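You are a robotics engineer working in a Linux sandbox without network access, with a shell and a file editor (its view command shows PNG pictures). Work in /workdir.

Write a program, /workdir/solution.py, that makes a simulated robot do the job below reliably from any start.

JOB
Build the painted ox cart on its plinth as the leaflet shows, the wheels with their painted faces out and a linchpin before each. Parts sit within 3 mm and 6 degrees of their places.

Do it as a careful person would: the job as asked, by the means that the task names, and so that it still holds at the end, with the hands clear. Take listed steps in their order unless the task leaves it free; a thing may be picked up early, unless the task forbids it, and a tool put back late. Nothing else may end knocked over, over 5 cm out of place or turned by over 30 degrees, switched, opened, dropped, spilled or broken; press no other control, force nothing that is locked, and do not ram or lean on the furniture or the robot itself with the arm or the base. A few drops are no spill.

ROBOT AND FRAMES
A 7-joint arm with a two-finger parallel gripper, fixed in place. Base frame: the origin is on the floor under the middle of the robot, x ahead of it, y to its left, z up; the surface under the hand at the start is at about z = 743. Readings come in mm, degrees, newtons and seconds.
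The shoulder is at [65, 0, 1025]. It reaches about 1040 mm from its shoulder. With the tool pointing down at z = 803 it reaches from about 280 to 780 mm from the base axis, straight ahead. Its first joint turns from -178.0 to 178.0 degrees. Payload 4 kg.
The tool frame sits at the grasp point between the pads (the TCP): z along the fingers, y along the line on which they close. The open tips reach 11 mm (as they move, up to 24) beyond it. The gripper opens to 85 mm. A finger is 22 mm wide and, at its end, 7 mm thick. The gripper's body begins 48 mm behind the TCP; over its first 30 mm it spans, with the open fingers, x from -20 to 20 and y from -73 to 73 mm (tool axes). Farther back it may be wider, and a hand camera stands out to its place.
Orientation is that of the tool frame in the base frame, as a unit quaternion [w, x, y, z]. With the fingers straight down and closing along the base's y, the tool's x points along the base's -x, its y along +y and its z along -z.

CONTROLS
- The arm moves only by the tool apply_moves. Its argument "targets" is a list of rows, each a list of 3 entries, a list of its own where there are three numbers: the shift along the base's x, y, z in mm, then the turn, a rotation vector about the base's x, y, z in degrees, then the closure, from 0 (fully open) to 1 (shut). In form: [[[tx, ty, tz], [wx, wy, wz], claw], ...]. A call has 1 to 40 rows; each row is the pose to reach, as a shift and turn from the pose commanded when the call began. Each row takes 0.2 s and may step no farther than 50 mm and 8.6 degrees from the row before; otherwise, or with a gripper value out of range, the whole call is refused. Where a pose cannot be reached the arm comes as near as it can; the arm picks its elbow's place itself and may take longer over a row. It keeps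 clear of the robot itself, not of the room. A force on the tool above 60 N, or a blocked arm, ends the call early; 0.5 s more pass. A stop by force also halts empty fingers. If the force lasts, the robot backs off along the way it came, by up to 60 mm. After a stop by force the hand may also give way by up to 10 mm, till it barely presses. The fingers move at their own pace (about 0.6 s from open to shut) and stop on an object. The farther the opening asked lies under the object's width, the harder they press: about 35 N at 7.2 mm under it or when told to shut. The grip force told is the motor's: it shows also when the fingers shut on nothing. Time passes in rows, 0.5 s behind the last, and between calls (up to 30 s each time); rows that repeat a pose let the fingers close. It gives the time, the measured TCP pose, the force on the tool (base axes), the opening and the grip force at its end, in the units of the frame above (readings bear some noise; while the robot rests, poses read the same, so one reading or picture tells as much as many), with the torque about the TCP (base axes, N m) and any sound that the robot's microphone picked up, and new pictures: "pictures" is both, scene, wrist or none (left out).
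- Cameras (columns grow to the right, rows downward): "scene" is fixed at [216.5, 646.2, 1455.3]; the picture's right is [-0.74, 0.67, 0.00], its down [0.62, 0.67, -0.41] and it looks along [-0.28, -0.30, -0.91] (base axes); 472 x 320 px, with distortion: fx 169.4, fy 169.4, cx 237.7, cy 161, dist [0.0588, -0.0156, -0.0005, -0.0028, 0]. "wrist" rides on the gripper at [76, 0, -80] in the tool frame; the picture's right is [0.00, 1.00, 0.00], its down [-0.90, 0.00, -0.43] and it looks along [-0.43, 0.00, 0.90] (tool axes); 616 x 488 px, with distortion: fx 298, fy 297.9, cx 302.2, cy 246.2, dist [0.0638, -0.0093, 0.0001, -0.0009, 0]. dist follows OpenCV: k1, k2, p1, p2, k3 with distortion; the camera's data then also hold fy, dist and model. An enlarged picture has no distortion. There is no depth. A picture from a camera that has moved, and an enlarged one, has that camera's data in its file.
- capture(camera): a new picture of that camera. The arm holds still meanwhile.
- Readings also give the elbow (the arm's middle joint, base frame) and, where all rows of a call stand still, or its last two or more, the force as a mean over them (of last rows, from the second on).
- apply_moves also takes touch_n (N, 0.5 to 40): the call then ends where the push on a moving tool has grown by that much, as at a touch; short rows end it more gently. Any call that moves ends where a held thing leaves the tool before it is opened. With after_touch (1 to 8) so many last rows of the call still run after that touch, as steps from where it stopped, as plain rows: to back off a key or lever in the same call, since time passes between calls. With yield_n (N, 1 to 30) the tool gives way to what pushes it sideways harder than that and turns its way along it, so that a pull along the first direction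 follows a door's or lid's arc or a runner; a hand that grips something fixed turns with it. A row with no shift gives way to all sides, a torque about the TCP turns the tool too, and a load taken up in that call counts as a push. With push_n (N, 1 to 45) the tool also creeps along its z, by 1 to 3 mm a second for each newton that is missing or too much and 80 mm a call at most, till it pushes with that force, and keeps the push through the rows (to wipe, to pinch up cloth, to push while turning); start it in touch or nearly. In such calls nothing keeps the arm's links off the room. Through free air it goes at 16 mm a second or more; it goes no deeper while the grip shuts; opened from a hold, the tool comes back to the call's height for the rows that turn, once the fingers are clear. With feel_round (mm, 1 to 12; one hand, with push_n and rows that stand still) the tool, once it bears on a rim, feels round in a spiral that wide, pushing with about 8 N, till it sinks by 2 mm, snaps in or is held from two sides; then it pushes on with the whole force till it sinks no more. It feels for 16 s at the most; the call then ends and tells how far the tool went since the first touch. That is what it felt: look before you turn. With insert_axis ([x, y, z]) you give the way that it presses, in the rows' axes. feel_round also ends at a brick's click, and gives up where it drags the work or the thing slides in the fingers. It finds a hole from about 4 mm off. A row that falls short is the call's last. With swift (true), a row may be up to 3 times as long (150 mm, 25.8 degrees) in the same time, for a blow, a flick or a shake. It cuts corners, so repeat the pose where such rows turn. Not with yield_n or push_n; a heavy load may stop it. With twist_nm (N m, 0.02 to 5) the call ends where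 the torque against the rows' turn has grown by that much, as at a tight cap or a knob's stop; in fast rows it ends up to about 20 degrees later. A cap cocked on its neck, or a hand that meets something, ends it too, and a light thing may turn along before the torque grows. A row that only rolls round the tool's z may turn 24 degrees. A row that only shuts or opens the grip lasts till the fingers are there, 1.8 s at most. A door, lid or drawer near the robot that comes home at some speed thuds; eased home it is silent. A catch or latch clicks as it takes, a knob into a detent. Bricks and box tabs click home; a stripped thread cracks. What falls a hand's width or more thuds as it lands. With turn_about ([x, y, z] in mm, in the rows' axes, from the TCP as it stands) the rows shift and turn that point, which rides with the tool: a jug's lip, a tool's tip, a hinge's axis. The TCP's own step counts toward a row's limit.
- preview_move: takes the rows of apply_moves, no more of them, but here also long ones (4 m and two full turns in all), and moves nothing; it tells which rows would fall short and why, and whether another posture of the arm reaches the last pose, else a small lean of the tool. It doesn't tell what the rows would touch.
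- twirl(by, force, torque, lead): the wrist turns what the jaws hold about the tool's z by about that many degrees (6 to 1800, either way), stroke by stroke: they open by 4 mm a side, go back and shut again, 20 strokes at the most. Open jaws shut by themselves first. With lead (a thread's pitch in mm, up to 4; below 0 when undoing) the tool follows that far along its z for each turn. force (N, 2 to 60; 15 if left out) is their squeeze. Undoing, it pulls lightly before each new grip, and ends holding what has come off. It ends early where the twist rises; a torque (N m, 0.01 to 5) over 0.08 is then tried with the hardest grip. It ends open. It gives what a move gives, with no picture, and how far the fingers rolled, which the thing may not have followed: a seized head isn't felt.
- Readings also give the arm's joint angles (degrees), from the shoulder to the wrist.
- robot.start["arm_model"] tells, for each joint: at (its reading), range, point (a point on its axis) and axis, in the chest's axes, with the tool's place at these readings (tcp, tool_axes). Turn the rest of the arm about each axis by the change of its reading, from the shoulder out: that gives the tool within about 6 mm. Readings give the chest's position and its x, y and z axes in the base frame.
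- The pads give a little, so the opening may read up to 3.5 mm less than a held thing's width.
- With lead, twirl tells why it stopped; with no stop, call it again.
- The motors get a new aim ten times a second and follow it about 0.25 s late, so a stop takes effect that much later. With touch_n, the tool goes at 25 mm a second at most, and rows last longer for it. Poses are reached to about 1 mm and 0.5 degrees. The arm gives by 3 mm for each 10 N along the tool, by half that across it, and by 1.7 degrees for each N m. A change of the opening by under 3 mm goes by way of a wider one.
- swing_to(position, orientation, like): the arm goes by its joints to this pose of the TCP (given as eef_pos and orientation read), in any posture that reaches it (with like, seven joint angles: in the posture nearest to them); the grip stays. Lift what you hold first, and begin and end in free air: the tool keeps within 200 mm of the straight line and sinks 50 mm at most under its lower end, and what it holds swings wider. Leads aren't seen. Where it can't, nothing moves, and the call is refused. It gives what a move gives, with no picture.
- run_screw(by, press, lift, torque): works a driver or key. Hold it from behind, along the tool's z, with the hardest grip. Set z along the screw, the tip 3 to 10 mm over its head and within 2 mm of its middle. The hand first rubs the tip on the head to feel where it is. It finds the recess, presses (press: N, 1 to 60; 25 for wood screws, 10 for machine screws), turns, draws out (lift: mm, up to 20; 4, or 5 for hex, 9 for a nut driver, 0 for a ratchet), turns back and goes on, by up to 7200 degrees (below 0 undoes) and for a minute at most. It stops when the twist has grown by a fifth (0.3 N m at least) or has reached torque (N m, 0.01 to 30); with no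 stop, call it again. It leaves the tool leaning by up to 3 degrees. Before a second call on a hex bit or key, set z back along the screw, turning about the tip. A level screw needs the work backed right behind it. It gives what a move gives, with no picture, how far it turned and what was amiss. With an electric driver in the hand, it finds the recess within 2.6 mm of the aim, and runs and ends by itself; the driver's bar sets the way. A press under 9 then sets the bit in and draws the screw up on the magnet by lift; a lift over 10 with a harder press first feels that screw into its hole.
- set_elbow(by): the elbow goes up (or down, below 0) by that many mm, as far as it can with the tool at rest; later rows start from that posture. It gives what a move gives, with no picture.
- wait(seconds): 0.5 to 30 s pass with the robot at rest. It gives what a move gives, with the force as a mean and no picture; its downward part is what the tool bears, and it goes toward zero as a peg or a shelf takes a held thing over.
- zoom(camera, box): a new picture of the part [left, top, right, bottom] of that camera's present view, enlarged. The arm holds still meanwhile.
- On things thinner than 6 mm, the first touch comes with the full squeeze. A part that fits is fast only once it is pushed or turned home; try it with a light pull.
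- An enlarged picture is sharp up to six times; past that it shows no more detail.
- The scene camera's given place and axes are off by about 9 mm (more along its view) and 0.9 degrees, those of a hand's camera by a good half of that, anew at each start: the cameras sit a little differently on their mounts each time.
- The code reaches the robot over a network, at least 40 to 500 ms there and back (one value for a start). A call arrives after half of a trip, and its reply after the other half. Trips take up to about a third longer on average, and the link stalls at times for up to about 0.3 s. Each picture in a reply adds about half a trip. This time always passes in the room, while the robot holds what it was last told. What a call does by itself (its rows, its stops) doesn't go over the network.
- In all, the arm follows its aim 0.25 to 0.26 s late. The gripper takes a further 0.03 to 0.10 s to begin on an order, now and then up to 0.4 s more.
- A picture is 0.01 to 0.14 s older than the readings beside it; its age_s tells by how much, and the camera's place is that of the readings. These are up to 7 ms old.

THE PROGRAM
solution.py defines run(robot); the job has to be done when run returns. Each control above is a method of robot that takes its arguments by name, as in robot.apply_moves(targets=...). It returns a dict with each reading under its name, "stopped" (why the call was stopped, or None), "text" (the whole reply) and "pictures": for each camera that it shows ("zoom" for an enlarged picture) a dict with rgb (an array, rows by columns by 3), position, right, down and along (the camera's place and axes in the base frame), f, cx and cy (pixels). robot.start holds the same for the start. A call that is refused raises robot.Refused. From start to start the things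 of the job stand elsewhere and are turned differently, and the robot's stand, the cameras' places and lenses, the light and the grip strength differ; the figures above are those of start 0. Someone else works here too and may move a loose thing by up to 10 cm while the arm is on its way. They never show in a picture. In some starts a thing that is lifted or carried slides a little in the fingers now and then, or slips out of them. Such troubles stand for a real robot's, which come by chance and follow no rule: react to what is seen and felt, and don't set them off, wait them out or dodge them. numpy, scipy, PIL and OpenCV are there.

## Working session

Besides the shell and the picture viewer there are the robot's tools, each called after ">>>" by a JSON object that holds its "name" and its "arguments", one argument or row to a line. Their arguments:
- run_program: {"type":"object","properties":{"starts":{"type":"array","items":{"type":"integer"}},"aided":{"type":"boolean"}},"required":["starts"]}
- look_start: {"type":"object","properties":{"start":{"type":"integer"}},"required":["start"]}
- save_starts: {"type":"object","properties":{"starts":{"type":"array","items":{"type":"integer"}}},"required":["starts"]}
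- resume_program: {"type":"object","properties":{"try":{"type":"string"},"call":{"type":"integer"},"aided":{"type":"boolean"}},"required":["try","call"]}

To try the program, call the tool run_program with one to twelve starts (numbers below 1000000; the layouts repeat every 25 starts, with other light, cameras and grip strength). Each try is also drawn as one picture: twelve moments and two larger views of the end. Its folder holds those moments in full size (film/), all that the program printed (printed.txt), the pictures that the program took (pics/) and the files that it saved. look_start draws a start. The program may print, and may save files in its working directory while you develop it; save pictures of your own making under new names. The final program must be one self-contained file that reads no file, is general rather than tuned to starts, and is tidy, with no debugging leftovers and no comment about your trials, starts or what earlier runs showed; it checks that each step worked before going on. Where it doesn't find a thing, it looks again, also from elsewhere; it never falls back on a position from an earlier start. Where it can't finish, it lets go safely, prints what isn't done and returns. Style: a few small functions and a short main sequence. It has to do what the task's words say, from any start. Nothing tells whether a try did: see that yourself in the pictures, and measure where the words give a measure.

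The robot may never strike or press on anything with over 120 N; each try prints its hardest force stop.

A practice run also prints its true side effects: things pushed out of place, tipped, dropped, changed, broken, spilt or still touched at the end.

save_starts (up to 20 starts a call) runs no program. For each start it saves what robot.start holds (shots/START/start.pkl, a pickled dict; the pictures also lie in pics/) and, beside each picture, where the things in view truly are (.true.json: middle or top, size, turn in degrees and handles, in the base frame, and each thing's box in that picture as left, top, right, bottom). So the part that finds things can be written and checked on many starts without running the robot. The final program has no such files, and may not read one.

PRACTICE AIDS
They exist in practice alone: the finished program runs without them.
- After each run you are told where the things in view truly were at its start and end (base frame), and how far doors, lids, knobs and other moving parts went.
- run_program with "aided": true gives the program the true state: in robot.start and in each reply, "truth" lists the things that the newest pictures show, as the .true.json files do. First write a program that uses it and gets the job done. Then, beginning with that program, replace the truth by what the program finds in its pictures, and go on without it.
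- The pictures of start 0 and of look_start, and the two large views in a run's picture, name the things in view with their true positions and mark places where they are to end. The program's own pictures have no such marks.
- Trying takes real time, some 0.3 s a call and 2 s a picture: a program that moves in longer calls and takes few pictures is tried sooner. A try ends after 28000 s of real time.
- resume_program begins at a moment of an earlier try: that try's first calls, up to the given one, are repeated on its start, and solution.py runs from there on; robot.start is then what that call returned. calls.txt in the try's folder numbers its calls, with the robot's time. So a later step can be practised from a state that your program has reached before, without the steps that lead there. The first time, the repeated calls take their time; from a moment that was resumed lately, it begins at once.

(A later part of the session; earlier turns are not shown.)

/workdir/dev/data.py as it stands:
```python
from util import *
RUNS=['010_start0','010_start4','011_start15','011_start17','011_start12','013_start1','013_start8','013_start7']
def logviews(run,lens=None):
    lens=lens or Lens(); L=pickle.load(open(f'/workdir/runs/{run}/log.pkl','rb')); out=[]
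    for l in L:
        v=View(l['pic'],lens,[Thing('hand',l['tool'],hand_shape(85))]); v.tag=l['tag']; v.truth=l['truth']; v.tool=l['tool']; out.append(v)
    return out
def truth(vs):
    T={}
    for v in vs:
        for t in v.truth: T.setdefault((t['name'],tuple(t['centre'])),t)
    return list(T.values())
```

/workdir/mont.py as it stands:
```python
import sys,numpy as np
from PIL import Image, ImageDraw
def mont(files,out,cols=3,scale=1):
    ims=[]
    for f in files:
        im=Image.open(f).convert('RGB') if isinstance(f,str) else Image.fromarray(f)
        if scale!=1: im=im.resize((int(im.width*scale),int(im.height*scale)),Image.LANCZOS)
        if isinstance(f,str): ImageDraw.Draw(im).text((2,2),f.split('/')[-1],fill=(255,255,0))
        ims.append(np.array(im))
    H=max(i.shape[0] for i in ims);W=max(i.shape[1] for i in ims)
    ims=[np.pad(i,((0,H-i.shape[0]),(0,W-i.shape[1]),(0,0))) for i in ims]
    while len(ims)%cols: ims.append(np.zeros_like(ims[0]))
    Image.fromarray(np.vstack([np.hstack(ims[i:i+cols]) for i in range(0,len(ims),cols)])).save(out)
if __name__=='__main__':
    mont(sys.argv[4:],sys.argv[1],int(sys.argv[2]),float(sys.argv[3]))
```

```bash
cd /workdir && cat src/40_arm.py src/50_bench.py
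```

```text
# ---------------------------------------------------------------- the arm

class Setback(Exception):
    """A step did not go as planned."""


def facing_down(yaw, pitch=0.0):
    """The tool's axes with its x toward yaw; a pitch swings the fingers toward that side."""
    return pose(rz=yaw) @ pose(rx=180) @ pose(ry=pitch)


class Arm:
    """The robot's controls in terms of poses, and a model of the arm with its elbow up."""

    def __init__(self, robot):
        self.robot, self.reading, self.closure = robot, robot.start, 0.0
        self.aim, model = self.pose, robot.start["arm_model"]
        points = np.array(model["point"])
        self.shoulder = np.r_[points[0, :2], points[1, 2]] + robot.start["chest position"]
        self.links = length(np.array([points[3] - points[1], points[5] - points[3], model["tcp"] - points[5]]))
        self.limits = np.array(model["range"], float) + [8, -8]
        self.limits[3] = 19, self.limits[3, 1] + 4

    @property
    def pose(self):
        turn = Rotation.from_quat(np.roll(self.reading["orientation"], -1))
        return pose_of(self.reading["eef_pos"], turn.as_matrix())

    @property
    def width(self):
        return self.reading["gripper_width"]

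    def joints(self, tool):
        upper, fore, hand = self.links
        wrist = tool[:3, 3] - hand * tool[:3, 2] - self.shoulder
        bend = np.arccos(np.clip((wrist @ wrist - upper ** 2 - fore ** 2) / (2 * upper * fore), -1, 1))
        lean = np.arctan2(length(wrist[:2]), wrist[2]) - np.arctan2(fore * np.sin(bend), upper + fore * np.cos(bend))
        rest = (pose(ry=np.degrees(lean + bend), rz=heading(wrist)).T @ tool)[:3, :3]
        roll = wrap(2 * heading(rest[:2, 2])) / 2
        rest = pose(rz=-roll)[:3, :3] @ rest
        return np.array([heading(wrist), np.degrees(lean), 0, np.degrees(bend), -roll,
                         heading(rest[[2, 0], 2]), wrap(heading(rest[1, [1, 0]] * [-1, 1]))])

    def tool_at(self, joints):
        at = pose(*self.shoulder)
        for roll, bend, link in zip(joints[0:6:2] * [1, -1, -1], joints[1::2], self.links):
            at = at @ pose(ry=bend, rz=roll) @ pose(z=link)
        return at @ pose(rz=180 - joints[6])

    def reaches(self, tool):
        joints = self.joints(tool)
        return ((joints > self.limits[:, 0]) & (joints < self.limits[:, 1])).all()

    def call(self, control, aim, **arguments):
        """Runs a control that is to end at the pose aim; tells why it stopped early, if it did."""
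        self.reading = getattr(self.robot, control)(**arguments)
        arrived = length((aim - self.pose)[:3, 3]) < 2 and length(turn_between(aim, self.pose)) < 1.5
        self.aim = aim if arrived and not self.reading["stopped"] else self.pose
        return self.reading["stopped"]

    def follow(self, tools, **options):
        rows = [[(tool - self.aim)[:3, 3].tolist(), turn_between(self.aim, tool).tolist(), self.closure]
                for tool in tools]
        return self.call("apply_moves", tools[-1], targets=rows, **options)

    def move(self, tool, step=20.0, **options):
        """Goes straight to a pose in rows of about step mm; tells why it stopped early, if it did."""
        count = max(length((tool - self.aim)[:3, 3]) / step, length(turn_between(self.aim, tool)) / 5)
        return self.follow(between(self.aim, tool, min(int(count) + 2, 41))[1:], **options) if count > 0.01 else None

    def go(self, tool, step=20.0):
        """Goes straight to a pose through free air."""
        if self.move(tool, step):
            raise Setback(f"a move was stopped: {self.reading['stopped']}")

    def swing(self, tool):
        """Goes to a pose by the joints, in legs that stay near their chords; in rows where a swing is refused."""
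        start, end = np.array(self.reading["joint angles"]), self.joints(tool)
        stops = np.linspace(start, end, int(length((end - start) * [1, 0.7, 0.7, 0.7, 0.6, 0.6, 0.4]) / 70) + 2)
        for first, last in zip(stops, stops[1:]):
            via = self.tool_at(last)
            turn = np.roll(Rotation.from_matrix(via[:3, :3]).as_quat(), 1)
            try:
                self.call("swing_to", via, position=via[:3, 3].tolist(), orientation=turn.tolist(), like=last.tolist())
            except self.robot.Refused:
                path = [self.tool_at(joints) for joints in np.linspace(first, last, 40)]
                self.follow(path if length(last - first) > 60 else path[1::2])
            if self.reading["stopped"]:
                raise Setback(f"a swing was stopped: {self.reading['stopped']}")

    def grip(self, width):
        closure = float(np.clip(1 - width / 85, 0, 1))
        if closure != self.closure:
            self.closure = closure
            self.follow([self.aim] * 2)

    def shifted_to(self, tool, point):
        """The aim that, with no turn, brings a point of the tool's frame where it would be at a pose."""
        return pose_of(put(tool, point) - self.pose[:3, :3] @ point, self.aim[:3, :3])


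# ---------------------------------------------------------------- the bench

TABLE = 743.3
CAMERA = pose_of([77, 0, -82], np.c_[[0, 1, 0], [-0.9023, 0, -0.431], [-0.431, 0, 0.9023]])
MAST = Thing("mast", pose())
SLIDING = [5, 5, 0.3, 0, 0, 3]
SEATED = [0.7, 0.7, 0.4, 0.5, 0.5, 1]
GRIPPED = [3, 0.4, 3, 0.7, 3, 0.7]


def lowest(things):
    return min(put(thing.pose, thing.shape.corners)[:, 2].min() for thing in things)


def highest(things):
    return max((put(thing.pose, thing.shape.corners)[:, 2].max() for thing in things), default=TABLE + 150)


def aimed(point, yaw, pitch, distance):
    """The tool's pose that has the camera look at a point from a distance."""
    camera = facing_down(yaw, pitch) @ CAMERA
    camera[:3, 3] = point - distance * camera[:3, 2]
    return camera @ inv(CAMERA)


class Bench:
    """What is known of the things: they stand in groups that slide as one. The plinth's group is the cart."""

    def __init__(self, robot):
        self.arm, self.lens = Arm(robot), Lens()
        self.groups, self.held, self.in_hand = [], None, None

    @property
    def things(self):
        return [thing for group in self.groups for thing in group]

    @property
    def cart(self):
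        return next(group for group in self.groups if group[0].name == "plinth")

    def group_of(self, thing):
        return next(group for group in self.groups if thing in group)

    def take(self, part):
        self.groups = [[thing for thing in group if thing is not part] for group in self.groups if group != [part]]
        self.held, self.in_hand = part, inv(self.arm.pose) @ part.pose

    def load(self, tool):
        """The hand and what it holds, with the tool at a pose."""
        hand = Thing("hand", tool, hand_shape(max(round(self.arm.width), 0)))
        return [hand, Thing(self.held.name, tool @ self.in_hand)] if self.held else [hand]

    def look(self):
        picture = self.arm.robot.capture(camera="wrist")["pictures"]["wrist"]
        return View(picture, self.lens, self.load(self.arm.pose))

    # Moving about.

    def overhead(self, tool, height):
        """The pose above this one where nothing of the load is under a height, moved into reach if need be."""
        tool = raised(tool, max(height - lowest(self.load(tool)), 0))
        outward = unit((tool[:3, 3] - self.arm.shoulder) * [1, 1, 0])
        shifted = (motion(outward * by) @ tool for size in range(0, 200, 10) for by in (-size, size))
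        return next(filter(self.arm.reaches, shifted), tool)

    def is_clear(self, tools, gap):
        return all(clearance(rider, [MAST, *self.things], gap) >= gap for tool in tools for rider in self.load(tool))

    def travel(self, goal):
        """Goes to a pose over the tops of the things on the table."""
        arm = self.arm
        ceiling = highest([thing for thing in self.things if thing.name != "leaflet"]) + 20
        for extra in (0, 20, 45, 80, 130, 200):
            up, over = self.overhead(arm.aim, ceiling + extra), self.overhead(goal, ceiling + extra)
            swept = [arm.tool_at(joints) for joints in np.linspace(arm.joints(up), arm.joints(over), 14)]
            if (min(lowest(self.load(tool)) for tool in swept) > ceiling - 5 and self.is_clear(swept[1:-1], 15)
                    and self.is_clear(between(arm.aim, up, 6)[1:] + between(over, goal, 6), 2)):
                arm.go(up)
                arm.swing(over)
                return arm.go(goal)
        raise Setback("there is no clear way for the hand")

    def views_from(self, tools):
        views = []
        for tool in filter(self.arm.reaches, tools):
            try:
                self.travel(tool)
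                views.append(self.look())
            except Setback as setback:
                print(f"A view is left out: {setback}.")
        return views

    # Finding things.

    def wide_views(self, azimuths, radius=560):
        spots = [put(pose(*self.arm.shoulder[:2], rz=azimuth), [radius, 0, TABLE]) for azimuth in azimuths]
        return self.views_from([aimed(spot, azimuth, 25.5, 490) for spot, azimuth in zip(spots, azimuths)])

    def close_views(self, point, stances):
        azimuth = heading(point - self.arm.shoulder)
        return self.views_from([aimed(point, azimuth + yaw, pitch, distance) for yaw, pitch, distance in stances])

    def find_kits(self, views):
        """Places every kit anew; gives the names of those that were not seen."""
        overview, self.groups, missing = Overview(views, (420, 150), 700, TABLE), [], []
        for kit in KITS:
            rating, things = search(kit, overview, self.things)
            if rating > 0.25:
                self.groups.append(things)
            elif kit[0][0] != "tin":
                missing.append(kit[0][0])
        return missing

    def calibrate(self, views, slacks):
        bodies = [Body(group, [5, 5, 1, 0, 0, 2]) for group in self.groups if group[0].name not in ("tin", "leaflet")]
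        fit(bodies, views, self.things, slacks, mount_play=1.0)

    def survey(self):
        """Finds everything on the table, and learns how the camera sits on its mount."""
        views = self.wide_views((78, 50, 22, -6, -34))
        self.lens.balance(views)
        self.find_kits(views)
        if any(group[0].name == "plinth" for group in self.groups):
            views += self.close_views(self.cart[0].middle - [0, 0, 27],
                                      [(90, 0, 280), (0, 0, 240), (-90, 45, 280), (-90, 0, 280)])
        self.calibrate(views, (14, 8, 4, 2, 1))
        if self.find_kits(views):
            views += self.wide_views((-20, 8, 36, 64, 88), 450)
            if missing := self.find_kits(views):
                raise Setback(f"these were not found: {', '.join(missing)}")
        self.calibrate(views, (3, 1.5, 1))
        for group in self.groups:
            if group[0].name == "wheel rest" and plain_side(group[1], views, self.things) < 0:
                for thing in group:
                    thing.pose = thing.pose @ pose(6 * 2 * (thing is group[1]), rz=180)

    def find_again(self, group):
        """Searches round a group's last place, then the whole table."""
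        others, kit = [t for t in self.things if t not in group], [(t.name, inv(group[0].pose) @ t.pose) for t in group]
        print(f"The {group[0].name} is not where it was; looking for it.")
        views = self.close_views(group[0].middle, [(0, 15, 380), (40, 25, 380)])
        rating, found = search(kit, Overview(views, group[0].middle, 280, TABLE), others) if views else (0, [])
        if rating < 0.4:
            views += self.wide_views((78, 50, 22, -6, -34))
            rating, found = search(kit, Overview(views, (420, 150), 700, TABLE), others)
        if rating < 0.3:
            raise Setback(f"the {group[0].name} was not found")
        for thing, twin in zip(group, found):
            thing.pose = twin.pose

    def track(self, group, views):
        """Fits a group to the pictures; tells whether the last of them has it there, or shows too little of it."""
        trial = Body([Thing(thing.name, thing.pose) for thing in group], SLIDING)
        fit([trial], views[-1:], [thing for thing in self.things if thing not in group] + trial.things)
        if trial.quality < 0.45:
            return trial.seen < 20
        change = trial.things[0].pose @ inv(group[0].pose)
        if length(trial.moved[:2]) > 2.5:
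            del views[:-1]
        for thing in group:
            thing.pose = change @ thing.pose
        fit([Body(group, SLIDING)], views, self.things, (2, 1))
        return True

    def track_held(self, view):
        """Fits the held part to a picture; tells whether it is there."""
        part = view.riders[1]
        quality = fit([Body([part], GRIPPED, view.riders[0].pose)], [view], self.things, (4, 2, 1, 0.7))
        if quality > 0.4:
            self.in_hand = inv(view.riders[0].pose) @ part.pose
        return quality > 0.4
```

```bash
cd /workdir && cat src/60_plan.py src/70_build.py dev/overlay.py dev/skip.py mk.sh lg.sh
```

```text
# ---------------------------------------------------------------- grips and seats

class Kind:
    """How a part is gripped and how it goes home.

    The pads close along the y of one of the spots, on a width. The twins are the turns that leave the part the same.
    It goes home over a depth, the way that its own axes give, and first meets its seat at the point lead.
    """

    def __init__(self, width, spots, twins, depth, way=(0, 0, -1), lead=(0, 0, 0)):
        self.width, self.spots, self.twins = width, spots, twins
        self.depth, self.way, self.lead = depth, np.array(way), np.array(lead)


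def either_way(spots):
    return [spot @ turn for spot in spots for turn in HALF_TURN]


HALF_TURN = [pose(), pose(rz=180)]
QUARTER_TURNS = [pose(rz=turn) for turn in (0, 90, 180, 270)]
KINDS = {
    "axle": Kind(20, either_way(pose(x, 0, 14) for x in (0, 25, -25)), HALF_TURN, 46),
    "pole": Kind(16, [pose(0, y, 7, rz=side) for y, side in ((55, 90), (48, 90), (-45, -90), (-60, -90), (20, 90), (-20, -90))],
                 [pose(), pose(z=14, ry=180)], 40, lead=(0, 82.5, 7)),
    "bed": Kind(40, either_way(pose(0, y, 29, rz=90) for y in (0, 25, -25)), HALF_TURN, 12),
    "wheel": Kind(12, either_way([pose(6, 0, 51, rz=90)]), [pose(rx=roll) for roll in (0, 15, -15, 30, -30)], 38,
                  way=(-1, 0, 0)),
    "linchpin": Kind(12, either_way(pose(z=z) for z in (9.5, 7, 4)), [pose(rz=turn) for turn in range(0, 360, 15)], 18,
                     lead=(0, 0, -16)),
    "stake": Kind(18, [pose(z=43) @ turn for turn in QUARTER_TURNS], QUARTER_TURNS, 14, lead=(0, 0, -14)),
    "long board": Kind(5, either_way(pose(x, 0, 51 - abs(x) / 5) for x in (0, 20, -20)), HALF_TURN, 60),
    "short board": Kind(5, either_way(pose(x, 0, 51) for x in (0, 10, -10)), HALF_TURN, 60),
    "yoke": Kind(16, either_way([pose(z=17)]), HALF_TURN, 22),
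}

# The leaflet's steps: a part, the part that it sits on, and its seat there.
STEPS = [("axle", "plinth", pose(z=66.8)), ("pole", "axle", pose(0, -82.5, 20)), ("bed", "plinth", pose(z=100.8)),
         *[("wheel", "axle", side @ pose(58.5, 0, 10)) for side in HALF_TURN],
         *[("linchpin", "axle", side @ pose(84, 0, 16.5)) for side in HALF_TURN],
         *[("stake", "bed", pose(45 * i, 69 * j, 16)) for i, j in FOUR],
         *[("long board", "bed", side @ pose(45, 0, 16, rz=90)) for side in HALF_TURN],
         *[("short board", "bed", side @ pose(0, 69, 16)) for side in HALF_TURN],
         ("yoke", "plinth", pose(0, -210, 94.8))]


def lean_of(tool):
    return np.degrees(np.arccos(np.clip(-tool[2, 2], -1, 1)))


def strain(arm, tool):
    """What a pose costs: a lean, a stretched arm and a far turn of the first joint count against it."""
    joints = arm.joints(tool)
    return (lean_of(tool) / 25) ** 2 + (max(35 - joints[3], 0) / 12) ** 2 + (max(joints[0] - 92, 0) / 6) ** 2


def room_for(tool, width, things):
    """The widest of a few openings that leaves the hand room to come down to a pose, and what the tightness costs."""
    best = (np.inf, 0)
    for gap, price in ((8, 0), (5, 0.3), (3, 1.5)):
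        hands = [Thing("hand", raised(tool, by), hand_shape(width + 2 * gap)) for by in (0, 12, 30, 60)]
        room = min(clearance(hand, things, 5) for hand in hands)
        if room > 1.2:
            best = min(best, (price + (5 - room) ** 2 / 4, width + 2 * gap))
        if room > 2.9:
            break
    return best


class Plan:
    """One way to bring a part to a seat. hold is the tool's pose on the part, and slant its first offset from that."""

    def __init__(self, part, hold, slant, seat, twin, cost):
        self.part, self.kind = part, KINDS[part.name]
        self.hold, self.slant, self.cost = hold, slant, cost
        self.seat, self.way = seat @ twin, seat[:3, :3] @ self.kind.way
        self.pick_opening = self.place_opening = None

    @property
    def pick(self):
        return self.part.pose @ self.hold @ self.slant

    def backed(self, by):
        """The part's pose on the host at a distance before its seat."""
        return motion(-by * self.way) @ self.seat


def holds(part):
    """Grips from above on a part as it lies: the tool's pose on it, a slant for the pick, and a cost."""
    kind = KINDS[part.name]
    tip = tip_reach(kind.width)
    for (rank, spot), pitch in itertools.product(enumerate(kind.spots), range(-180, 180, 10)):
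        on_spot = spot @ facing_down(0, pitch)
        for tilt in (0, 7, -7, 14, -14, 20, -20):
            tool = part.pose @ on_spot @ pose(rx=tilt)
            if lean_of(tool) < 65:
                corner = 11 * abs(tool[2, 0]) + (kind.width / 2 + 12) * abs(tool[2, 1])
                bite = min(8, (tool[2, 3] - TABLE - 1.8 - corner) / -tool[2, 2])
                if bite > -2:
                    back = pose(z=bite - tip)
                    cost = 0.5 * (rank // 2) + (tilt / 3) ** 2 + (min(bite - 2, 0) / 2) ** 2
                    yield on_spot @ back, inv(back) @ pose(rx=tilt) @ back, cost


def choose_plan(bench, parts, host, seat):
    """The cheapest way to bring one of the parts to a seat on the host, or None."""
    arm, plans = bench.arm, []
    for part in parts:
        kind = KINDS[part.name]
        for hold, slant, cost in holds(part):
            pick = part.pose @ hold @ slant
            if not (arm.reaches(pick) and arm.reaches(raised(pick, 25))):
                continue
            cost += strain(arm, pick)
            for twin in kind.twins:
                plan = Plan(part, hold, slant, seat, twin, cost)
                home = host.pose @ plan.seat @ hold
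                if lean_of(home) < 78 and arm.reaches(home) and arm.reaches(host.pose @ plan.backed(kind.depth + 12) @ hold):
                    plan.cost += strain(arm, home)
                    plans.append(plan)
    best = None
    for plan in sorted(plans, key=lambda plan: plan.cost):
        if best and plan.cost >= best.cost:
            break
        width, home = plan.kind.width, host.pose @ plan.seat
        place_price, plan.place_opening = room_for(home @ plan.hold, width, [MAST, *bench.things])
        if place_price < np.inf:
            others = [thing for thing in [MAST, *bench.things] if thing is not plan.part]
            pick_price, plan.pick_opening = room_for(plan.pick, width, others)
            plan.cost += place_price + pick_price
            if plan.cost < (best.cost if best else np.inf):
                best = plan
    return best


# ---------------------------------------------------------------- building

SIDESTEPS = [(0, 0), (0, 0)] + [(size * np.cos(turn), size * np.sin(turn)) for size in (0.7, 1.4)
                                for turn in np.radians([0, 180, 90, 270, 45, 225, 135, 315])]


def watch(bench, thing, views):
    """Adds a picture to the views and fits a thing, with its group. A group that has been moved is found again."""
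    views.append(bench.look())
    group = bench.group_of(thing)
    if not bench.track(group, views):
        bench.find_again(group)
        raise Setback(f"the {group[0].name} had been moved")
    if thing is not group[0]:
        fit([Body([thing], SEATED)], views[-2:], bench.things, (1.5, 1, 0.7))
    if bench.held and not bench.track_held(views[-1]):
        raise Setback(f"the {bench.held.name} is not where it was in the fingers")


def fetch(bench, plan):
    """Picks the part up."""
    arm, part, views = bench.arm, plan.part, []
    above = highest([part]) + 8 - lowest([Thing("hand", plan.pick, hand_shape(plan.pick_opening))])
    bench.travel(bench.overhead(plan.pick, highest([part]) + 70))
    arm.grip(85)
    watch(bench, part, views)
    arm.grip(plan.pick_opening)
    arm.go(raised(plan.pick, above))
    watch(bench, part, views)
    arm.go(raised(plan.pick, above - 4))
    if arm.move(plan.pick, step=3, touch_n=4):
        raise Setback(f"the hand touched something on its way to the {part.name}")
    arm.grip(0)
    bench.take(part)
    bench.in_hand = inv(plan.hold)
    arm.go(raised(arm.aim, 25), step=4)
    arm.go(bench.overhead(arm.aim, TABLE + 50))
    if not -4.5 < arm.width - plan.kind.width < 2 or not bench.track_held(bench.look()):
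        raise Setback(f"the {part.name} is not in the fingers")


def seat_pose(bench, plan, host, out=0.0):
    """The part's pose on its seat, or a distance before it. The pole is turned in its notch toward the front peg."""
    frame = host.pose
    if plan.part.name == "pole":
        ahead = put(bench.cart[0].pose, [0, -210, 0]) - frame[:3, 3]
        frame = frame @ pose(rz=wrap(heading(ahead) - heading(-frame[:3, 1]) + 90) % 180 - 90)
    return frame @ plan.backed(out)


def gap_to_seat(bench, plan, host):
    miss = put(seat_pose(bench, plan, host), plan.kind.lead) - put(bench.arm.pose @ bench.in_hand, plan.kind.lead)
    return miss @ host.pose[:3, :3] @ plan.way


def insert(bench, plan, host, views):
    """Feeds the held part home. Where it catches, it is drawn back a little and tried again a small step aside."""
    arm, way = bench.arm, host.pose[:3, :3] @ plan.way
    across = np.linalg.svd(way[None])[2][1:]
    out = plan.kind.depth + 3
    for sidestep in SIDESTEPS:
        start, end = (arm.shifted_to(motion(sidestep @ across) @ seat_pose(bench, plan, host, by) @ inv(bench.in_hand),
                                     put(bench.in_hand, plan.kind.lead)) for by in (out, -1.2))
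        arm.go(start)
        arm.move(end, step=1.5, touch_n=6 if way[2] < -0.5 else 4)
        watch(bench, host, views := [])
        gap = gap_to_seat(bench, plan, host)
        note("gap", gap, sidestep, inv(seat_pose(bench, plan, host)) @ arm.pose @ bench.in_hand)
        if gap < 1.5:
            return
        out = gap + 3
        arm.go(motion(-2 * way) @ arm.aim)
    raise Setback(f"the {plan.part.name} does not go home")


def deliver(bench, plan, host):
    """Sets the held part on its seat and lets go."""
    arm, kind, views = bench.arm, plan.kind, []

    def tool_for(out):
        return seat_pose(bench, plan, host, out) @ inv(bench.in_hand)

    near = tool_for(kind.depth + 15)
    aside = near[:3, 1] * np.sign(near[:3, 1] @ (arm.shoulder - near[:3, 3])) * 70
    bench.travel(bench.overhead(motion(aside) @ near, highest(bench.cart) + 25))
    watch(bench, host, views)
    arm.go(bench.overhead(tool_for(kind.depth + 12), highest(bench.cart) + 15))
    arm.go(tool_for(kind.depth + 12))
    watch(bench, host, views)
    arm.go(tool_for(kind.depth + 5))
    watch(bench, host, views)
    insert(bench, plan, host, views)
    arm.grip(plan.place_opening)
    plan.part.pose, bench.held = arm.pose @ bench.in_hand, None
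    bench.cart.append(plan.part)
    arm.go(raised(arm.aim, 25), step=6)
    arm.go(bench.overhead(arm.aim, highest([plan.part]) + 30))
    watch(bench, plan.part, [])
    note("seated", inv(seat_pose(bench, plan, host)) @ plan.part.pose)


def run(robot):
    bench = Bench(robot)
    bench.survey()
    for name, host_name, seat in STEPS:
        host = next(thing for thing in bench.cart if thing.name == host_name)
        for attempt in range(3):
            try:
                if not bench.held:
                    plan = choose_plan(bench, [t for t in bench.things if t.name == name and t not in bench.cart], host, seat)
                    note("plan", name, plan.cost, plan.pick, plan.pick_opening, plan.place_opening)
                    fetch(bench, plan)
                deliver(bench, plan, host)
                break
            except Setback as setback:
                note("setback", setback)
                if "been moved" not in str(setback):
                    return


# ======== development overlay ========
import pickle, time, os, traceback, warnings
warnings.simplefilter("ignore")
np.set_printoptions(suppress=True, precision=2, linewidth=200)
_LOG = open("log.txt", "w"); _REC = []; _S = dict(n=0, bench=None, calls=0)
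def desc(M):
    return '[%.1f %.1f %.1f | %.1f %.1f %.1f]' % (*M[:3, 3], *Rotation.from_matrix(M[:3, :3]).as_euler('xyz', degrees=True))
def _fmt(x):
    if isinstance(x, np.ndarray) and x.shape == (4, 4): return desc(x)
    if isinstance(x, (float, np.floating)): return '%.2f' % x
    return str(x)
def note(*a):
    b = _S['bench']
    _LOG.write('%6.1f c%-3d %s\n' % (b.arm.reading['time'] if b else 0, _S['calls'], ' '.join(map(_fmt, a)))); _LOG.flush()
_print = print
def print(*a):
    note('PRINT', *a); _print(*a)
_init = Bench.__init__
def _binit(self, robot):
    _init(self, robot); _S['bench'] = self
Bench.__init__ = _binit
_call = Arm.call
def _c(self, control, aim, **k):
    try: r = _call(self, control, aim, **k)
    except self.robot.Refused as e:
        note('   REFUSED', control, str(e)[:150], aim, np.round(k.get('like', []))); raise
    finally: _S['calls'] += 1
    ex = {a: b for a, b in k.items() if a not in ('targets', 'position', 'orientation', 'like')}
    t = k.get('targets')
    note('   .', control[:5], (len(t), np.round(t[-1][0], 1).tolist(), round(t[-1][2], 2)) if t else '', ex or '', self.pose, 'e', (self.pose - aim)[:3, 3].round(1), 'w%.1f' % self.width,
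         'F', self.reading.get('ft_force'), (r or '')[:75])
    if (r and 'as much as was asked' not in r) or 'feel_round' in k or 'sound' in self.reading['text'] or 'thud' in self.reading['text']: note('     TEXT', self.reading['text'].replace('\n', ' / ')[:700])
    return r
Arm.call = _c
_look = Bench.look
def _l(self):
    cap = self.arm.robot.capture; got = {}
    class R:
        def __getattr__(s, n): return getattr(rob, n)
        def capture(s, **k):
            got.update(cap(**k)); return got
    rob = self.arm.robot; self.arm.robot = R()
    try: v = _look(self)
    finally: self.arm.robot = rob
    _S['n'] += 1; _S['calls'] += 1; v.n = _S['n']; v.truth = got.get('truth')
    pic = dict(got['pictures']['wrist']); pic['rgb'] = cv2.imencode('.jpg', pic['rgb'], [1, 97, cv2.IMWRITE_JPEG_SAMPLING_FACTOR, cv2.IMWRITE_JPEG_SAMPLING_FACTOR_444])[1]
    _REC.append(dict(n=v.n, pic=pic, tool=self.arm.pose, width=self.arm.width, truth=v.truth, mount=self.lens.mount, gains=self.lens.gains, call=_S['calls'],
                     groups=[[(t.name, t.pose) for t in g] for g in self.groups], held=self.held and self.held.name, in_hand=self.in_hand, fits=[]))
    note('  look', v.n)
    return v
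Bench.look = _l
_fit = fit
def fit(bodies, views, scene, *a, **k):
    q = _fit(bodies, views, scene, *a, **k)
    if len(bodies) < 3 and hasattr(views[-1], 'n') and not _S.get('search'):
        for b in bodies:
            note('     fit', [v.n for v in views], b.things[0].name, len(b.things), 'q', b.quality, 'n', b.seen, b.moved)
            _REC[views[-1].n - 1]['fits'].append(([(t.name, t.pose) for t in b.things], b.quality))
    elif len(bodies) > 3:
        note('mount', views[0].lens.mount, views[0].lens.gains, ' '.join('%s %.2f z%.1f;' % (b.things[0].name, b.quality, b.things[0].pose[2, 3] - TABLE) for b in bodies))
    return q
_search = search
def search(kit, *a, **k):
    _S['search'] = 1; r = _search(kit, *a, **k); _S['search'] = 0; note('   search', kit[0][0], r[0], r[1][0].pose if r[1] else ''); return r
_run = run
def run(robot):
    t0 = time.process_time()
    try: _run(robot)
    except Exception:
        note(traceback.format_exc()); _print(traceback.format_exc()[-400:])
    finally:
        note('cpu', time.process_time() - t0); pickle.dump(_REC, open('rec.pkl', 'wb'))
def _run(robot):
    bench = Bench(robot)
    bench.survey()
    for name, host_name, seat in STEPS:
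        host = next((thing for thing in bench.cart if thing.name == host_name), None)
        if not host: continue
        for attempt in range(3):
            try:
                if not bench.held:
                    parts = [t for t in bench.things if t.name == name and t not in bench.cart]
                    plan = choose_plan(bench, parts, host, seat)
                    if not plan:
                        note("NOPLAN", name); break
                    note("plan", name, plan.cost, plan.pick, plan.pick_opening, plan.place_opening)
                    fetch(bench, plan)
                deliver(bench, plan, host)
                break
            except Setback as setback:
                note("setback", setback)
                if bench.held and bench.arm.width < 1.2:
                    note("DROPPED", name); bench.held = None; bench.arm.grip(85)
                    bench.close_views(bench.arm.pose[:3, 3] * [1, 1, 0] + [0, 0, TABLE], [(0, 15, 380)])
                    if name in ('axle','bed'): return
                    break
                if "been moved" not in str(setback):
                    return
#!/bin/bash
cd /workdir; cat src/*.py > solution.py
[ "$1" = final ] || cat dev/overlay.py $1 >> solution.py
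python -m py_compile solution.py && wc -l solution.py
#!/bin/bash
# brief log of a run folder
d=$(ls -d /workdir/runs/$1* | head -1); grep -v "search\| \. \|look\|  fit" $d/log.txt | cut -c1-${2:-200}
```

```bash
cd /workdir && ls runs runs/018_start7 runs/018_start7/film tmp | head -120; cat dev/util.py dev/show.py dev/p1.py dev/h1.py; nproc; free -g
```

```text
runs:
002_start1
004_start6
005_start6
006_start2
007_start2
008_start2
009_start2
010_start0
010_start1
010_start4
010_start7
011_start1
011_start12
011_start15
011_start17
011_start7
011_start8
012_start1
012_start15
013_start1
013_start7
013_start8
014_start15
015_start15
016_start15
017_start15
018_start2
018_start3
018_start5
018_start7

runs/018_start7:
calls.txt
film
film.png
log.txt
pics
printed.txt
rec.pkl
solution.py

runs/018_start7/film:
00_0s.png
01_20s.png
02_50s.png
03_99s.png
04_124s.png
05_151s.png
06_181s.png
07_217s.png
08_256s.png
09_318s.png
10_376s.png
11_423s.png

tmp:
010_start0.pkl
010_start4.pkl
011_start12.pkl
011_start15.pkl
011_start17.pkl
013_start1.pkl
013_start7.pkl
013_start8.pkl
a.png
b.png
c.png
d.png
l1.png
l2.png
sc.png
w0.png
w12.png
w4.png
wr.png
import glob,json,sys,pickle,time,os
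import numpy as np
from PIL import Image
np.set_printoptions(suppress=True,precision=2,linewidth=160)
for _f in sorted(glob.glob('/workdir/src/*.py')): exec(compile(open(_f).read(),_f,'exec'))
sys.path.insert(0,'/workdir')
from mont import mont
def loadpic(f):
    d=json.load(open(f[:-3]+'json')); d={k:(np.array(v) if isinstance(v,list) else v) for k,v in d.items()}; d['rgb']=np.array(Image.open(f).convert('RGB')); return d
CAM0=pose_of([77,0,-82],np.c_[[0,1,0],[-.9023,0,-.431],[-.431,0,.9023]])
def loadview(f,lens,w=85):
    v=View(loadpic(f),lens); v.name=f; v.riders=[Thing('hand',v.reported@inv(CAM0),hand_shape(w))]; return v
def draw(v,things,scene,S=1,crop=None):
    im=cv2.resize(np.clip(v.rgb,0,255).astype(np.uint8),None,fx=S,fy=S,interpolation=cv2.INTER_CUBIC)
    for t in things:
        P,N,a,b=outline(t,v,scene)
        if not len(P): continue
        uv=v.project(put(t.pose,P)); off,w=match_edges(v,uv,N,a,b,3)
        for p,o,ww in zip(uv,off,w):
            c=(0,255,0) if ww>0 and abs(o)<1.2 else (255,255,0) if ww>0 else (255,0,255)
            x,y=((p+.5)*S-.5).round().astype(int); im[y:y+1+(S>1),x:x+1+(S>1)]=c
    return im
def desc(M):
    return '%7.1f %7.1f %6.1f | %6.1f %6.1f %6.1f'%(*M[:3,3],*Rotation.from_matrix(M[:3,:3]).as_euler('xyz',degrees=True))
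def loadrec(run):
    d=sorted(glob.glob(f'/workdir/runs/{run}*'))[0]
    return pickle.load(open(d+'/rec.pkl','rb'))
class FakeRobot: start=pickle.load(open('/workdir/shots/0/start.pkl','rb'))
def bench_at(r):
    b=Bench(FakeRobot); b.groups=[[Thing(*t) for t in g] for g in r['groups']]; b.lens.mount=r['mount']; b.lens.gains=r['gains']
    b.arm.reading=dict(b.arm.reading); b.arm.reading.update(eef_pos=r['tool'][:3,3],orientation=np.roll(Rotation.from_matrix(r['tool'][:3,:3]).as_quat(),1),gripper_width=r['width'])
    if r['held']: b.held=Thing(r['held'],r['tool']@r['in_hand']); b.in_hand=r['in_hand']
    return b
def view_at(r,b=None):
    b=b or bench_at(r); p=dict(r['pic']); p['rgb']=cv2.imdecode(p['rgb'],1); return View(p,b.lens,b.load(r['tool']))
from util import *
R=loadrec(sys.argv[1]); ims=[]; raw='raw' in sys.argv
for n in map(int,sys.argv[2].split(',')):
    r=R[n-1]; b=bench_at(r); v=view_at(r,b); th=b.things
    for things,q in r['fits']:
        for name,P in things:
            c=[t for t in th+v.riders if t.name==name]
            if c: min(c,key=lambda t:length((t.pose-P)[:3,3])).pose=P
    im=draw(v,[] if raw else [t for t in th+v.riders[1:] if t.name!='leaflet'],th,int(sys.argv[4]) if len(sys.argv)>4 else 1)
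    cv2.putText(im,str(n),(5,20),0,.7,(255,255,0),2); ims.append(im)
mont(ims,'../tmp/a.png',int(sys.argv[3]) if len(sys.argv)>3 else 3)
from data import *
class R: start=pickle.load(open('../shots/0/start.pkl','rb'))
for r in sys.argv[1:] or RUNS:
    G,_,_=pickle.load(open(f'../tmp/{r}.pkl','rb')); b=Bench(R); b.groups=[[Thing(*t) for t in g] for g in G]
    print(r)
    for name,hn,seat in STEPS:
        host=next(t for t in b.cart if t.name==hn); t0=time.time()
        p=choose_plan(b,[t for t in b.things if t.name==name and t not in b.cart],host,seat)
        if p is None:
            print('  ',name,'NONE %.1f'%(time.time()-t0)); part=[t for t in b.things if t.name==name and t not in b.cart][0]; s=seat
        else:
            part,s=p.part,p.seat
            if p.cost>1.5 or time.time()-t0>2: print('  ',name,'%.1f'%p.cost,'lean %d %d'%(lean_of(p.pick),lean_of(host.pose@s@p.hold)),p.pick_opening,p.place_opening,desc(p.hold),desc(p.slant)[24:31],'t%.1f'%(time.time()-t0))
        b.take(part); b.held=None; part.pose=host.pose@s; b.cart.append(part)
from util import *
import util
def carries(runs):
    for run in runs:
        R=loadrec(run); cur=None
        for r in R:
            if not r['held']: 
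                if cur: yield run,cur
                cur=None
            elif cur is None: cur=[r]
            elif len(cur)<4: cur.append(r)
        if cur: yield run,cur
def bench(runs,play=GRIPPED,slacks=(3,1.5,1,.7),show=True):
    S={}
    for run,c in carries(runs):
        h0=c[0]['in_hand']; D=[]
        for r in c:
            b=bench_at(r); b.in_hand=h0; v=view_at(r,b); part=v.riders[1]; lead=KINDS[part.name].lead
            B=Body([part],play,v.riders[0].pose); q=util.fit([B],[v],b.things,slacks)
            h=inv(r['tool'])@part.pose; D.append(np.r_[put(h,lead)-put(h0,lead),turn_between(h0,h)[1],q])
        D=np.array(D); S.setdefault(part.name,[]).append(D)
        if show: print(run[-7:],part.name[:6],c[0]['n'],' | '.join('%4.1f %4.1f %4.1f r%4.1f q%.2f'%tuple(d) for d in D))
    for k,v in S.items(): print(k,'scatter',np.sqrt(np.mean([d[:,:4].var(0) for d in v if len(d)>1],0)),'rms',np.sqrt(np.mean(np.vstack(v)[:,:4]**2,0)),'q %.2f'%np.vstack(v)[:,4].mean())
if __name__=='__main__': bench(['016','017','018_start3','018_start5','018_start7'])
2
               total        used        free      shared  buff/cache   available
Mem:               3           0           3           0           0           3
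Swap:              0           0           0
```

View /workdir/start0/pics/000_scene.png

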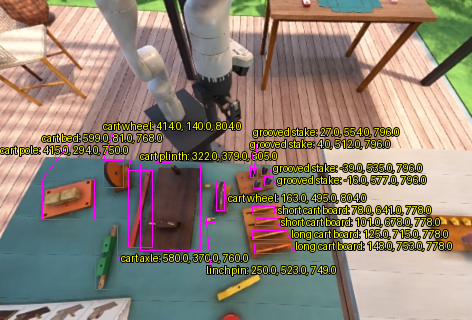

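View /workdir/runs/018_start7/film.png

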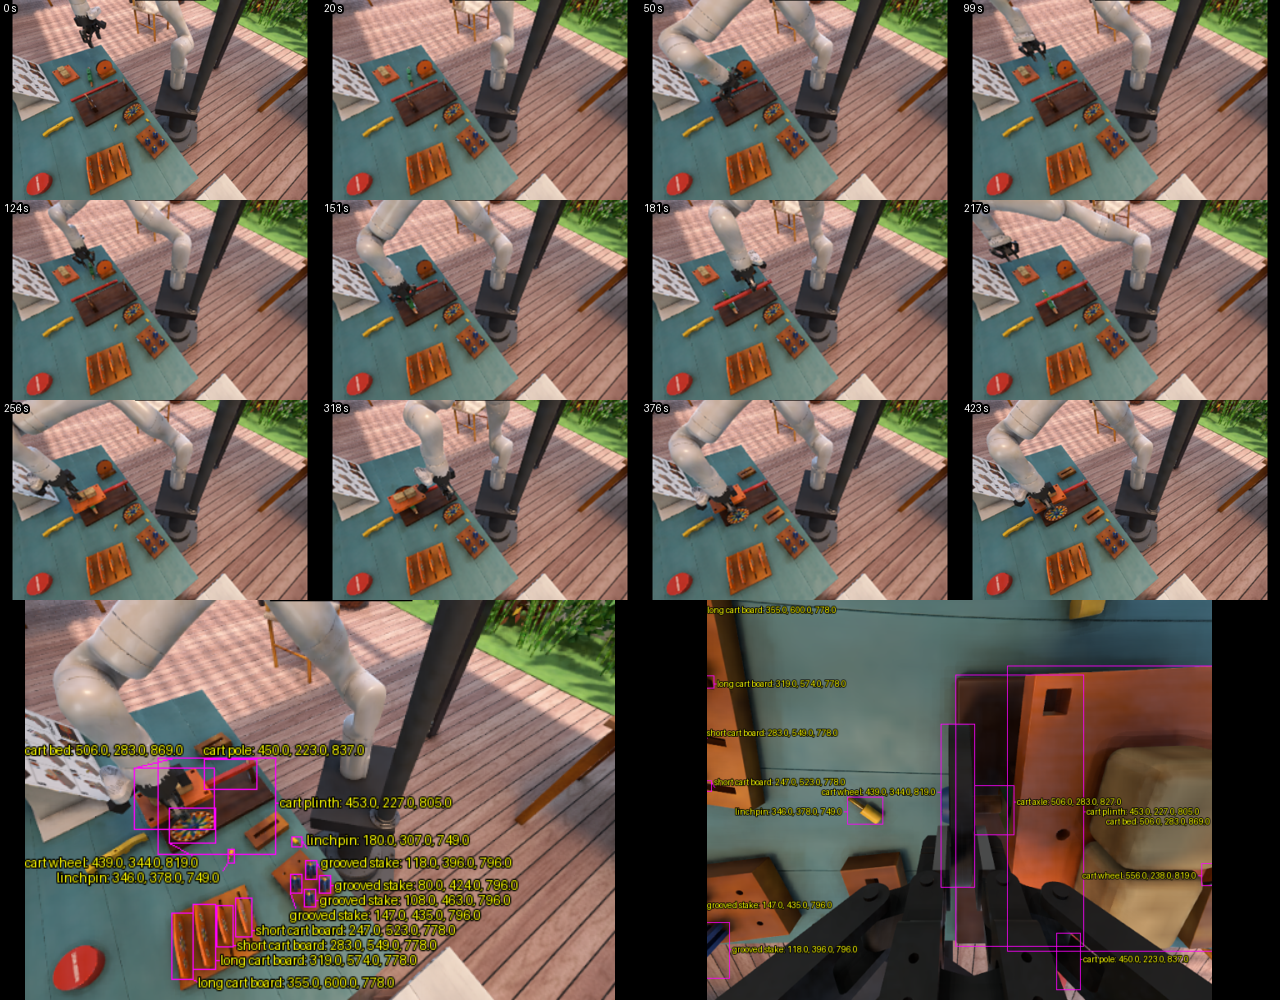

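```bash
cd /workdir && grep -n "c16[0-9] \|c17[0-9] \|c18[0-9] \|c19[0-9] " runs/018_start7/log.txt | cut -c1-230
```

```text
304: 320.9 c160    . apply (1, [0.5, 0.1, -4.0], 0.67)  [269.3 290.8 887.6 | 180.0 0.0 52.6] e [-0.5  0.1 -0.1] w28.3 F [-0.3, -0.7, -0.3] 
305: 322.9 c161    . apply (6, [0.0, 0.0, -15.2], 0.67) {'touch_n': 4} [269.8 290.1 873.0 | 180.0 0.0 52.6] e [-0.  -0.6  0.6] w28.3 F [-0.5, 0.3, 0.8] 
306: 324.2 c162    . apply (2, [0.0, 0.0, 0.0], 1.0)  [269.8 290.1 873.1 | 180.0 0.0 52.6] e [-0.  -0.6  0.7] w12.1 F [0.5, -1.2, -0.6] 
307: 326.3 c163    . apply (7, [0.0, 0.0, 25.0], 1.0)  [270.2 290.6 897.1 | 180.0 0.0 52.6] e [ 0.4 -0.1 -0.3] w12.1 F [-0.3, 0.5, -1.3] 
308: 327.3 c164    . apply (1, [0.0, 0.0, 18.1], 1.0)  [269.8 290.3 916.4 | 180.0 0.0 52.6] e [-0.  -0.4  0.9] w12.1 F [-0.2, -0.4, -0.8] 
309: 327.3 c165   look 48
310: 327.3 c165      fit [48] wheel 1 q 0.91 n 98 [ 0.41 -0.42 -0.6  -0.04  0.49 -0.24]
311: 329.8 c166    . apply (7, [0.0, 0.0, 120.3], 1.0)  [269.2 292.1 1035.2 | 180.0 0.0 52.6] e [-0.6  1.4 -0.6] w12.1 F [-0.4, -0.9, -1.9] 
312: 332.1 c167    . swing   [369.5 412.9 1040.7 | 179.4 0.5 46.7] e [-0.  -0.1 -0.1] w12.1 F [0.7, -1.0, -0.6] 
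313: 332.1 c168   look 49
314: 332.1 c168      fit [49] plinth 5 q 0.71 n 553 [ 0.1  -0.55  0.02  0.    0.    0.07]
315: 332.1 c168      fit [49] plinth 5 q 0.72 n 553 [-0.    0.01  0.02  0.    0.    0.  ]
316: 332.1 c168      fit [49] axle 1 q 0.91 n 43 [-0.55  0.21 -0.05 -0.07 -0.    0.64]
317: 332.1 c168      fit [49] wheel 1 q 0.91 n 99 [-0.08 -0.1  -1.54 -0.14 -0.13  0.21]
318: 334.4 c169    . apply (4, [51.6, -51.5, -11.5], 1.0)  [421.3 362.4 1028.9 | 179.4 0.4 47.6] e [ 0.1  0.9 -0.4] w12.1 F [-0.4, -1.0, -1.1] 
319: 336.8 c170    . apply (8, [0.0, 0.0, -145.6], 1.0)  [422.3 360.8 882.6 | 179.4 0.4 47.6] e [ 1.1 -0.7 -1.1] w12.1 F [-0.2, -0.3, -0.9] 
320: 336.8 c171   look 50
321: 336.8 c171      fit [50] plinth 5 q 0.67 n 371 [-0.13 -0.17  0.02  0.    0.   -0.02]
322: 336.8 c171      fit [49, 50] plinth 5 q 0.70 n 923 [ 0.04  0.02 -0.    0.    0.    0.01]
323: 336.8 c171      fit [49, 50] axle 1 q 0.83 n 128 [-0.26  0.14  0.05 -0.    0.17 -0.09]
324: 336.8 c171      fit [50] wheel 1 q 0.83 n 102 [ 0.59 -0.36  0.95  0.11  0.59 -0.05]
325: 338.5 c172    . apply (1, [5.0, -5.3, 1.3], 1.0)  [426.2 355.5 884.5 | 179.7 0.9 47.1] e [ 0.  -0.7 -0.6] w12.1 F [-0.2, 0.1, -1.3] 
326: 338.5 c173   look 51
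327: 338.5 c173      fit [51] plinth 5 q 0.65 n 393 [ 0.1   0.12  0.04  0.    0.   -0.02]
328: 338.5 c173      fit [49, 50, 51] plinth 5 q 0.70 n 1323 [-0.05 -0.05  0.01  0.    0.    0.02]
329: 338.5 c173      fit [50, 51] axle 1 q 0.78 n 159 [ 0.04  0.01  0.02 -0.02  0.14  0.16]
330: 338.5 c173      fit [51] wheel 1 q 0.80 n 98 [ 0.36  0.24  0.01 -0.35  0.37  0.12]
331: 340.4 c174    . apply (1, [0.6, -1.9, 0.2], 1.0)  [426.8 354.0 884.6 | 179.7 0.8 47.1] e [ 0.1 -0.3 -0.7] w12.1 F [-0.5, -0.5, -0.1] 
332: 342.5 c175    . apply (29, [31.1, -28.5, 0.4], 1.0) {'touch_n': 4} [430.2 351.6 884.9 | 179.8 0.7 47.3] e [-27.7  25.8  -0.8] w12.1 F [-0.4, 1.4, -0.5] stopped in row 7: the force on the tool changed by as much as was asked; 
333: 342.5 c176   look 52
334: 342.5 c176      fit [52] plinth 5 q 0.61 n 368 [ 0.45 -0.03 -0.01  0.    0.   -0.26]
335: 342.5 c176      fit [52] plinth 5 q 0.61 n 369 [-0.   -0.   -0.01  0.    0.   -0.  ]
336: 342.5 c176      fit [52] axle 1 q 0.81 n 69 [ 0.12  0.15 -0.    0.03  0.06  0.11]
337: 342.5 c176      fit [52] wheel 1 q 0.72 n 99 [-0.6  -0.14 -0.97  0.24 -0.7  -0.29]
338: 342.5 c176 gap 37.83 (0, 0) [37.8 1.5 0.4 | -0.0 -0.1 0.1]
339: 344.1 c177    . apply (1, [-1.5, 1.3, -0.0], 1.0)  [429.4 351.2 884.9 | 179.4 1.0 47.3] e [ 0.7 -1.7  0. ] w12.1 F [-0.3, 0.9, -0.6] 
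340: 345.0 c178    . apply (1, [0.2, 2.3, -0.4], 1.0)  [429.0 353.3 884.9 | 179.4 1.0 47.3] e [ 0.1 -2.   0.4] w12.1 F [-0.2, -0.3, -1.3] 
341: 346.9 c179    . apply (28, [30.9, -26.5, -0.1], 1.0) {'touch_n': 4} [431.5 352.5 885.0 | 179.9 1.2 47.5] e [-28.4  25.7   0.2] w12.1 F [0.7, 1.5, -0.6] stopped in row 6: the force on the tool changed by as much as was asked; 
342: 346.9 c180   look 53
343: 346.9 c180      fit [53] plinth 5 q 0.63 n 372 [ 0.04 -0.02  0.01  0.    0.   -0.08]
344: 346.9 c180      fit [53] plinth 5 q 0.63 n 372 [-0.    0.    0.01  0.    0.   -0.  ]
345: 346.9 c180      fit [53] axle 1 q 0.68 n 69 [-0.01  0.01  0.01 -0.01  0.07  0.1 ]
346: 346.9 c180      fit [53] wheel 1 q 0.81 n 98 [-0.2   0.03  0.52  0.23 -0.37  0.13]
347: 346.9 c180 gap 37.94 (0, 0) [37.9 1.1 -0.2 | 0.8 -0.4 0.2]
348: 348.5 c181    . apply (1, [-1.5, 1.3, -0.0], 1.0)  [429.8 353.6 885.8 | 179.6 0.7 47.5] e [-0.2 -0.2  0.8] w12.1 F [-0.1, -0.2, -1.2] 
349: 349.4 c182    . apply (1, [-0.2, 1.9, 0.1], 1.0)  [429.5 355.7 885.4 | 179.6 0.7 47.5] e [-0.3 -0.   0.3] w12.1 F [-0.3, 0.2, -0.6] 
350: 351.5 c183    . apply (29, [31.0, -28.5, 0.3], 1.0) {'touch_n': 4} [432.4 353.4 884.6 | -180.0 0.9 47.6] e [-28.5  26.2  -0.8] w12.1 F [-0.3, 1.2, 0.0] stopped in row 7: the force on the tool changed by as much as was asked; 
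351: 351.5 c184   look 54
352: 351.5 c184      fit [54] plinth 5 q 0.60 n 370 [-0.16  0.08 -0.02  0.    0.   -0.04]
353: 351.5 c184      fit [54] plinth 5 q 0.60 n 370 [ 0.   -0.   -0.02  0.    0.   -0.  ]
354: 351.5 c184      fit [54] axle 1 q 0.77 n 70 [-0.01  0.08 -0.01 -0.04  0.02  0.01]
355: 351.5 c184      fit [54] wheel 1 q 0.77 n 97 [ 0.03  0.04 -0.29 -0.01 -0.01 -0.01]
356: 351.5 c184 gap 37.80 (np.float64(0.7), np.float64(0.0)) [37.8 -0.5 -0.2 | 0.4 -0.5 0.4]
357: 353.1 c185    . apply (1, [-1.5, 1.3, -0.0], 1.0)  [431.3 353.8 884.5 | 179.3 0.8 47.1] e [ 0.4 -0.9 -0.1] w12.1 F [0.4, -0.1, -1.2] 
358: 354.0 c186    . apply (1, [-2.1, 0.3, 0.1], 1.0)  [429.1 353.7 885.4 | 179.3 0.8 47.1] e [ 0.3 -1.3  0.7] w12.1 F [0.2, -0.5, -0.7] 
359: 355.8 c187    . apply (28, [30.9, -28.4, 0.3], 1.0) {'touch_n': 4} [430.8 352.2 884.8 | 179.6 0.8 47.2] e [-28.9  25.6  -0.3] w12.1 F [-0.2, 0.0, -0.6] stopped in row 5: the force on the tool changed by as much as was asked; 
360: 355.8 c188   look 55
361: 355.8 c188      fit [55] plinth 5 q 0.65 n 383 [0.29 0.02 0.01 0.   0.   0.08]
362: 355.8 c188      fit [55] plinth 5 q 0.65 n 382 [-0.    0.    0.01  0.    0.    0.  ]
363: 355.8 c188      fit [55] axle 1 q 0.75 n 70 [ 0.02 -0.06  0.01 -0.03  0.07  0.02]
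364: 355.8 c188      fit [55] wheel 1 q 0.71 n 99 [ 0.12  0.03 -0.84  0.06  0.08 -0.05]
365: 355.8 c188 gap 37.87 (np.float64(-0.7), np.float64(8.572527594031472e-17)) [37.9 1.2 0.8 | 0.2 -0.1 -0.1]
366: 357.4 c189    . apply (1, [-1.5, 1.3, -0.0], 1.0)  [429.8 352.6 884.3 | 179.4 0.7 47.2] e [ 0.5 -0.9 -0.5] w12.1 F [0.9, -0.7, -1.8] 
367: 358.3 c190    . apply (1, [-0.1, 1.6, -0.1], 1.0)  [429.5 354.7 884.8 | 179.4 0.7 47.2] e [ 0.3 -0.5  0.1] w12.1 F [-1.0, 0.5, -2.2] 
368: 360.3 c191    . apply (29, [31.0, -28.4, 0.3], 1.0) {'touch_n': 4} [432.3 353.3 885.1 | 179.6 0.7 47.3] e [-27.9  26.5   0.1] w12.1 F [-0.3, 2.1, -1.0] stopped in row 6: the force on the tool changed by as much as was asked; 
369: 360.3 c192   look 56
370: 360.3 c192      fit [56] plinth 5 q 0.63 n 367 [-0.17  0.15  0.01  0.    0.   -0.2 ]
371: 360.3 c192      fit [56] plinth 5 q 0.63 n 366 [-0.    0.    0.01  0.    0.   -0.  ]
372: 360.3 c192      fit [56] axle 1 q 0.72 n 69 [-0.05  0.05 -0.01 -0.01  0.01 -0.01]
373: 360.3 c192      fit [56] wheel 1 q 0.65 n 101 [ 0.12 -0.08 -0.14  0.24  0.14 -0.06]
374: 360.3 c192 gap 37.77 (np.float64(4.286263797015736e-17), np.float64(0.7)) [37.8 -0.7 1.2 | -0.0 -0.3 0.2]
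375: 361.9 c193    . apply (1, [-1.5, 1.3, -0.0], 1.0)  [430.8 354.7 885.4 | 179.6 0.7 47.3] e [-0.   0.1  0.3] w12.1 F [-0.1, 1.0, -0.1] 
376: 362.9 c194    . apply (1, [-1.2, 0.1, -1.9], 1.0)  [429.5 354.5 884.3 | 179.6 0.7 47.3] e [-0.1 -0.3  1.1] w12.1 F [-1.2, -0.5, -1.3] 
377: 364.9 c195    . apply (28, [30.8, -28.5, 0.3], 1.0) {'touch_n': 4} [431.6 352.7 882.6 | 179.8 0.7 47.5] e [-28.9  26.4  -0.9] w12.1 F [-1.4, 0.9, -2.4] stopped in row 6: the force on the tool changed by as much as was asked; 
378: 364.9 c196   look 57
379: 364.9 c196      fit [57] plinth 5 q 0.64 n 372 [-0.11  0.08 -0.01  0.    0.    0.02]
380: 364.9 c196      fit [57] plinth 5 q 0.64 n 372 [-0.   -0.01 -0.01  0.    0.   -0.  ]
381: 364.9 c196      fit [57] axle 1 q 0.67 n 72 [0.17 0.07 0.   0.04 0.04 0.09]
382: 364.9 c196      fit [57] wheel 1 q 0.73 n 99 [ 0.07  0.1   0.1  -0.07  0.02  0.17]
383: 364.9 c196 gap 37.91 (np.float64(-1.2858791391047207e-16), np.float64(-0.7)) [37.9 -0.0 -1.5 | -0.0 -0.5 0.2]
384: 366.6 c197    . apply (1, [-1.5, 1.3, -0.0], 1.0)  [431.3 353.8 883.7 | 179.4 1.0 47.3] e [ 1.2 -0.2  1.1] w12.1 F [-0.7, -0.5, -0.4] 
385: 367.6 c198    . apply (1, [-0.5, 1.6, 2.0], 1.0)  [430.7 356.4 885.5 | 179.4 1.0 47.4] e [1.1 0.7 1. ] w12.1 F [0.2, -0.1, -0.6] 
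386: 369.5 c199    . apply (29, [31.0, -28.5, 0.3], 1.0) {'touch_n': 4} [432.8 353.3 885.5 | 180.0 1.1 47.6] e [-27.8  26.1   0.7] w12.1 F [-0.4, 0.9, 0.2] stopped in row 6: the force on the tool changed by as much as was asked; t
```

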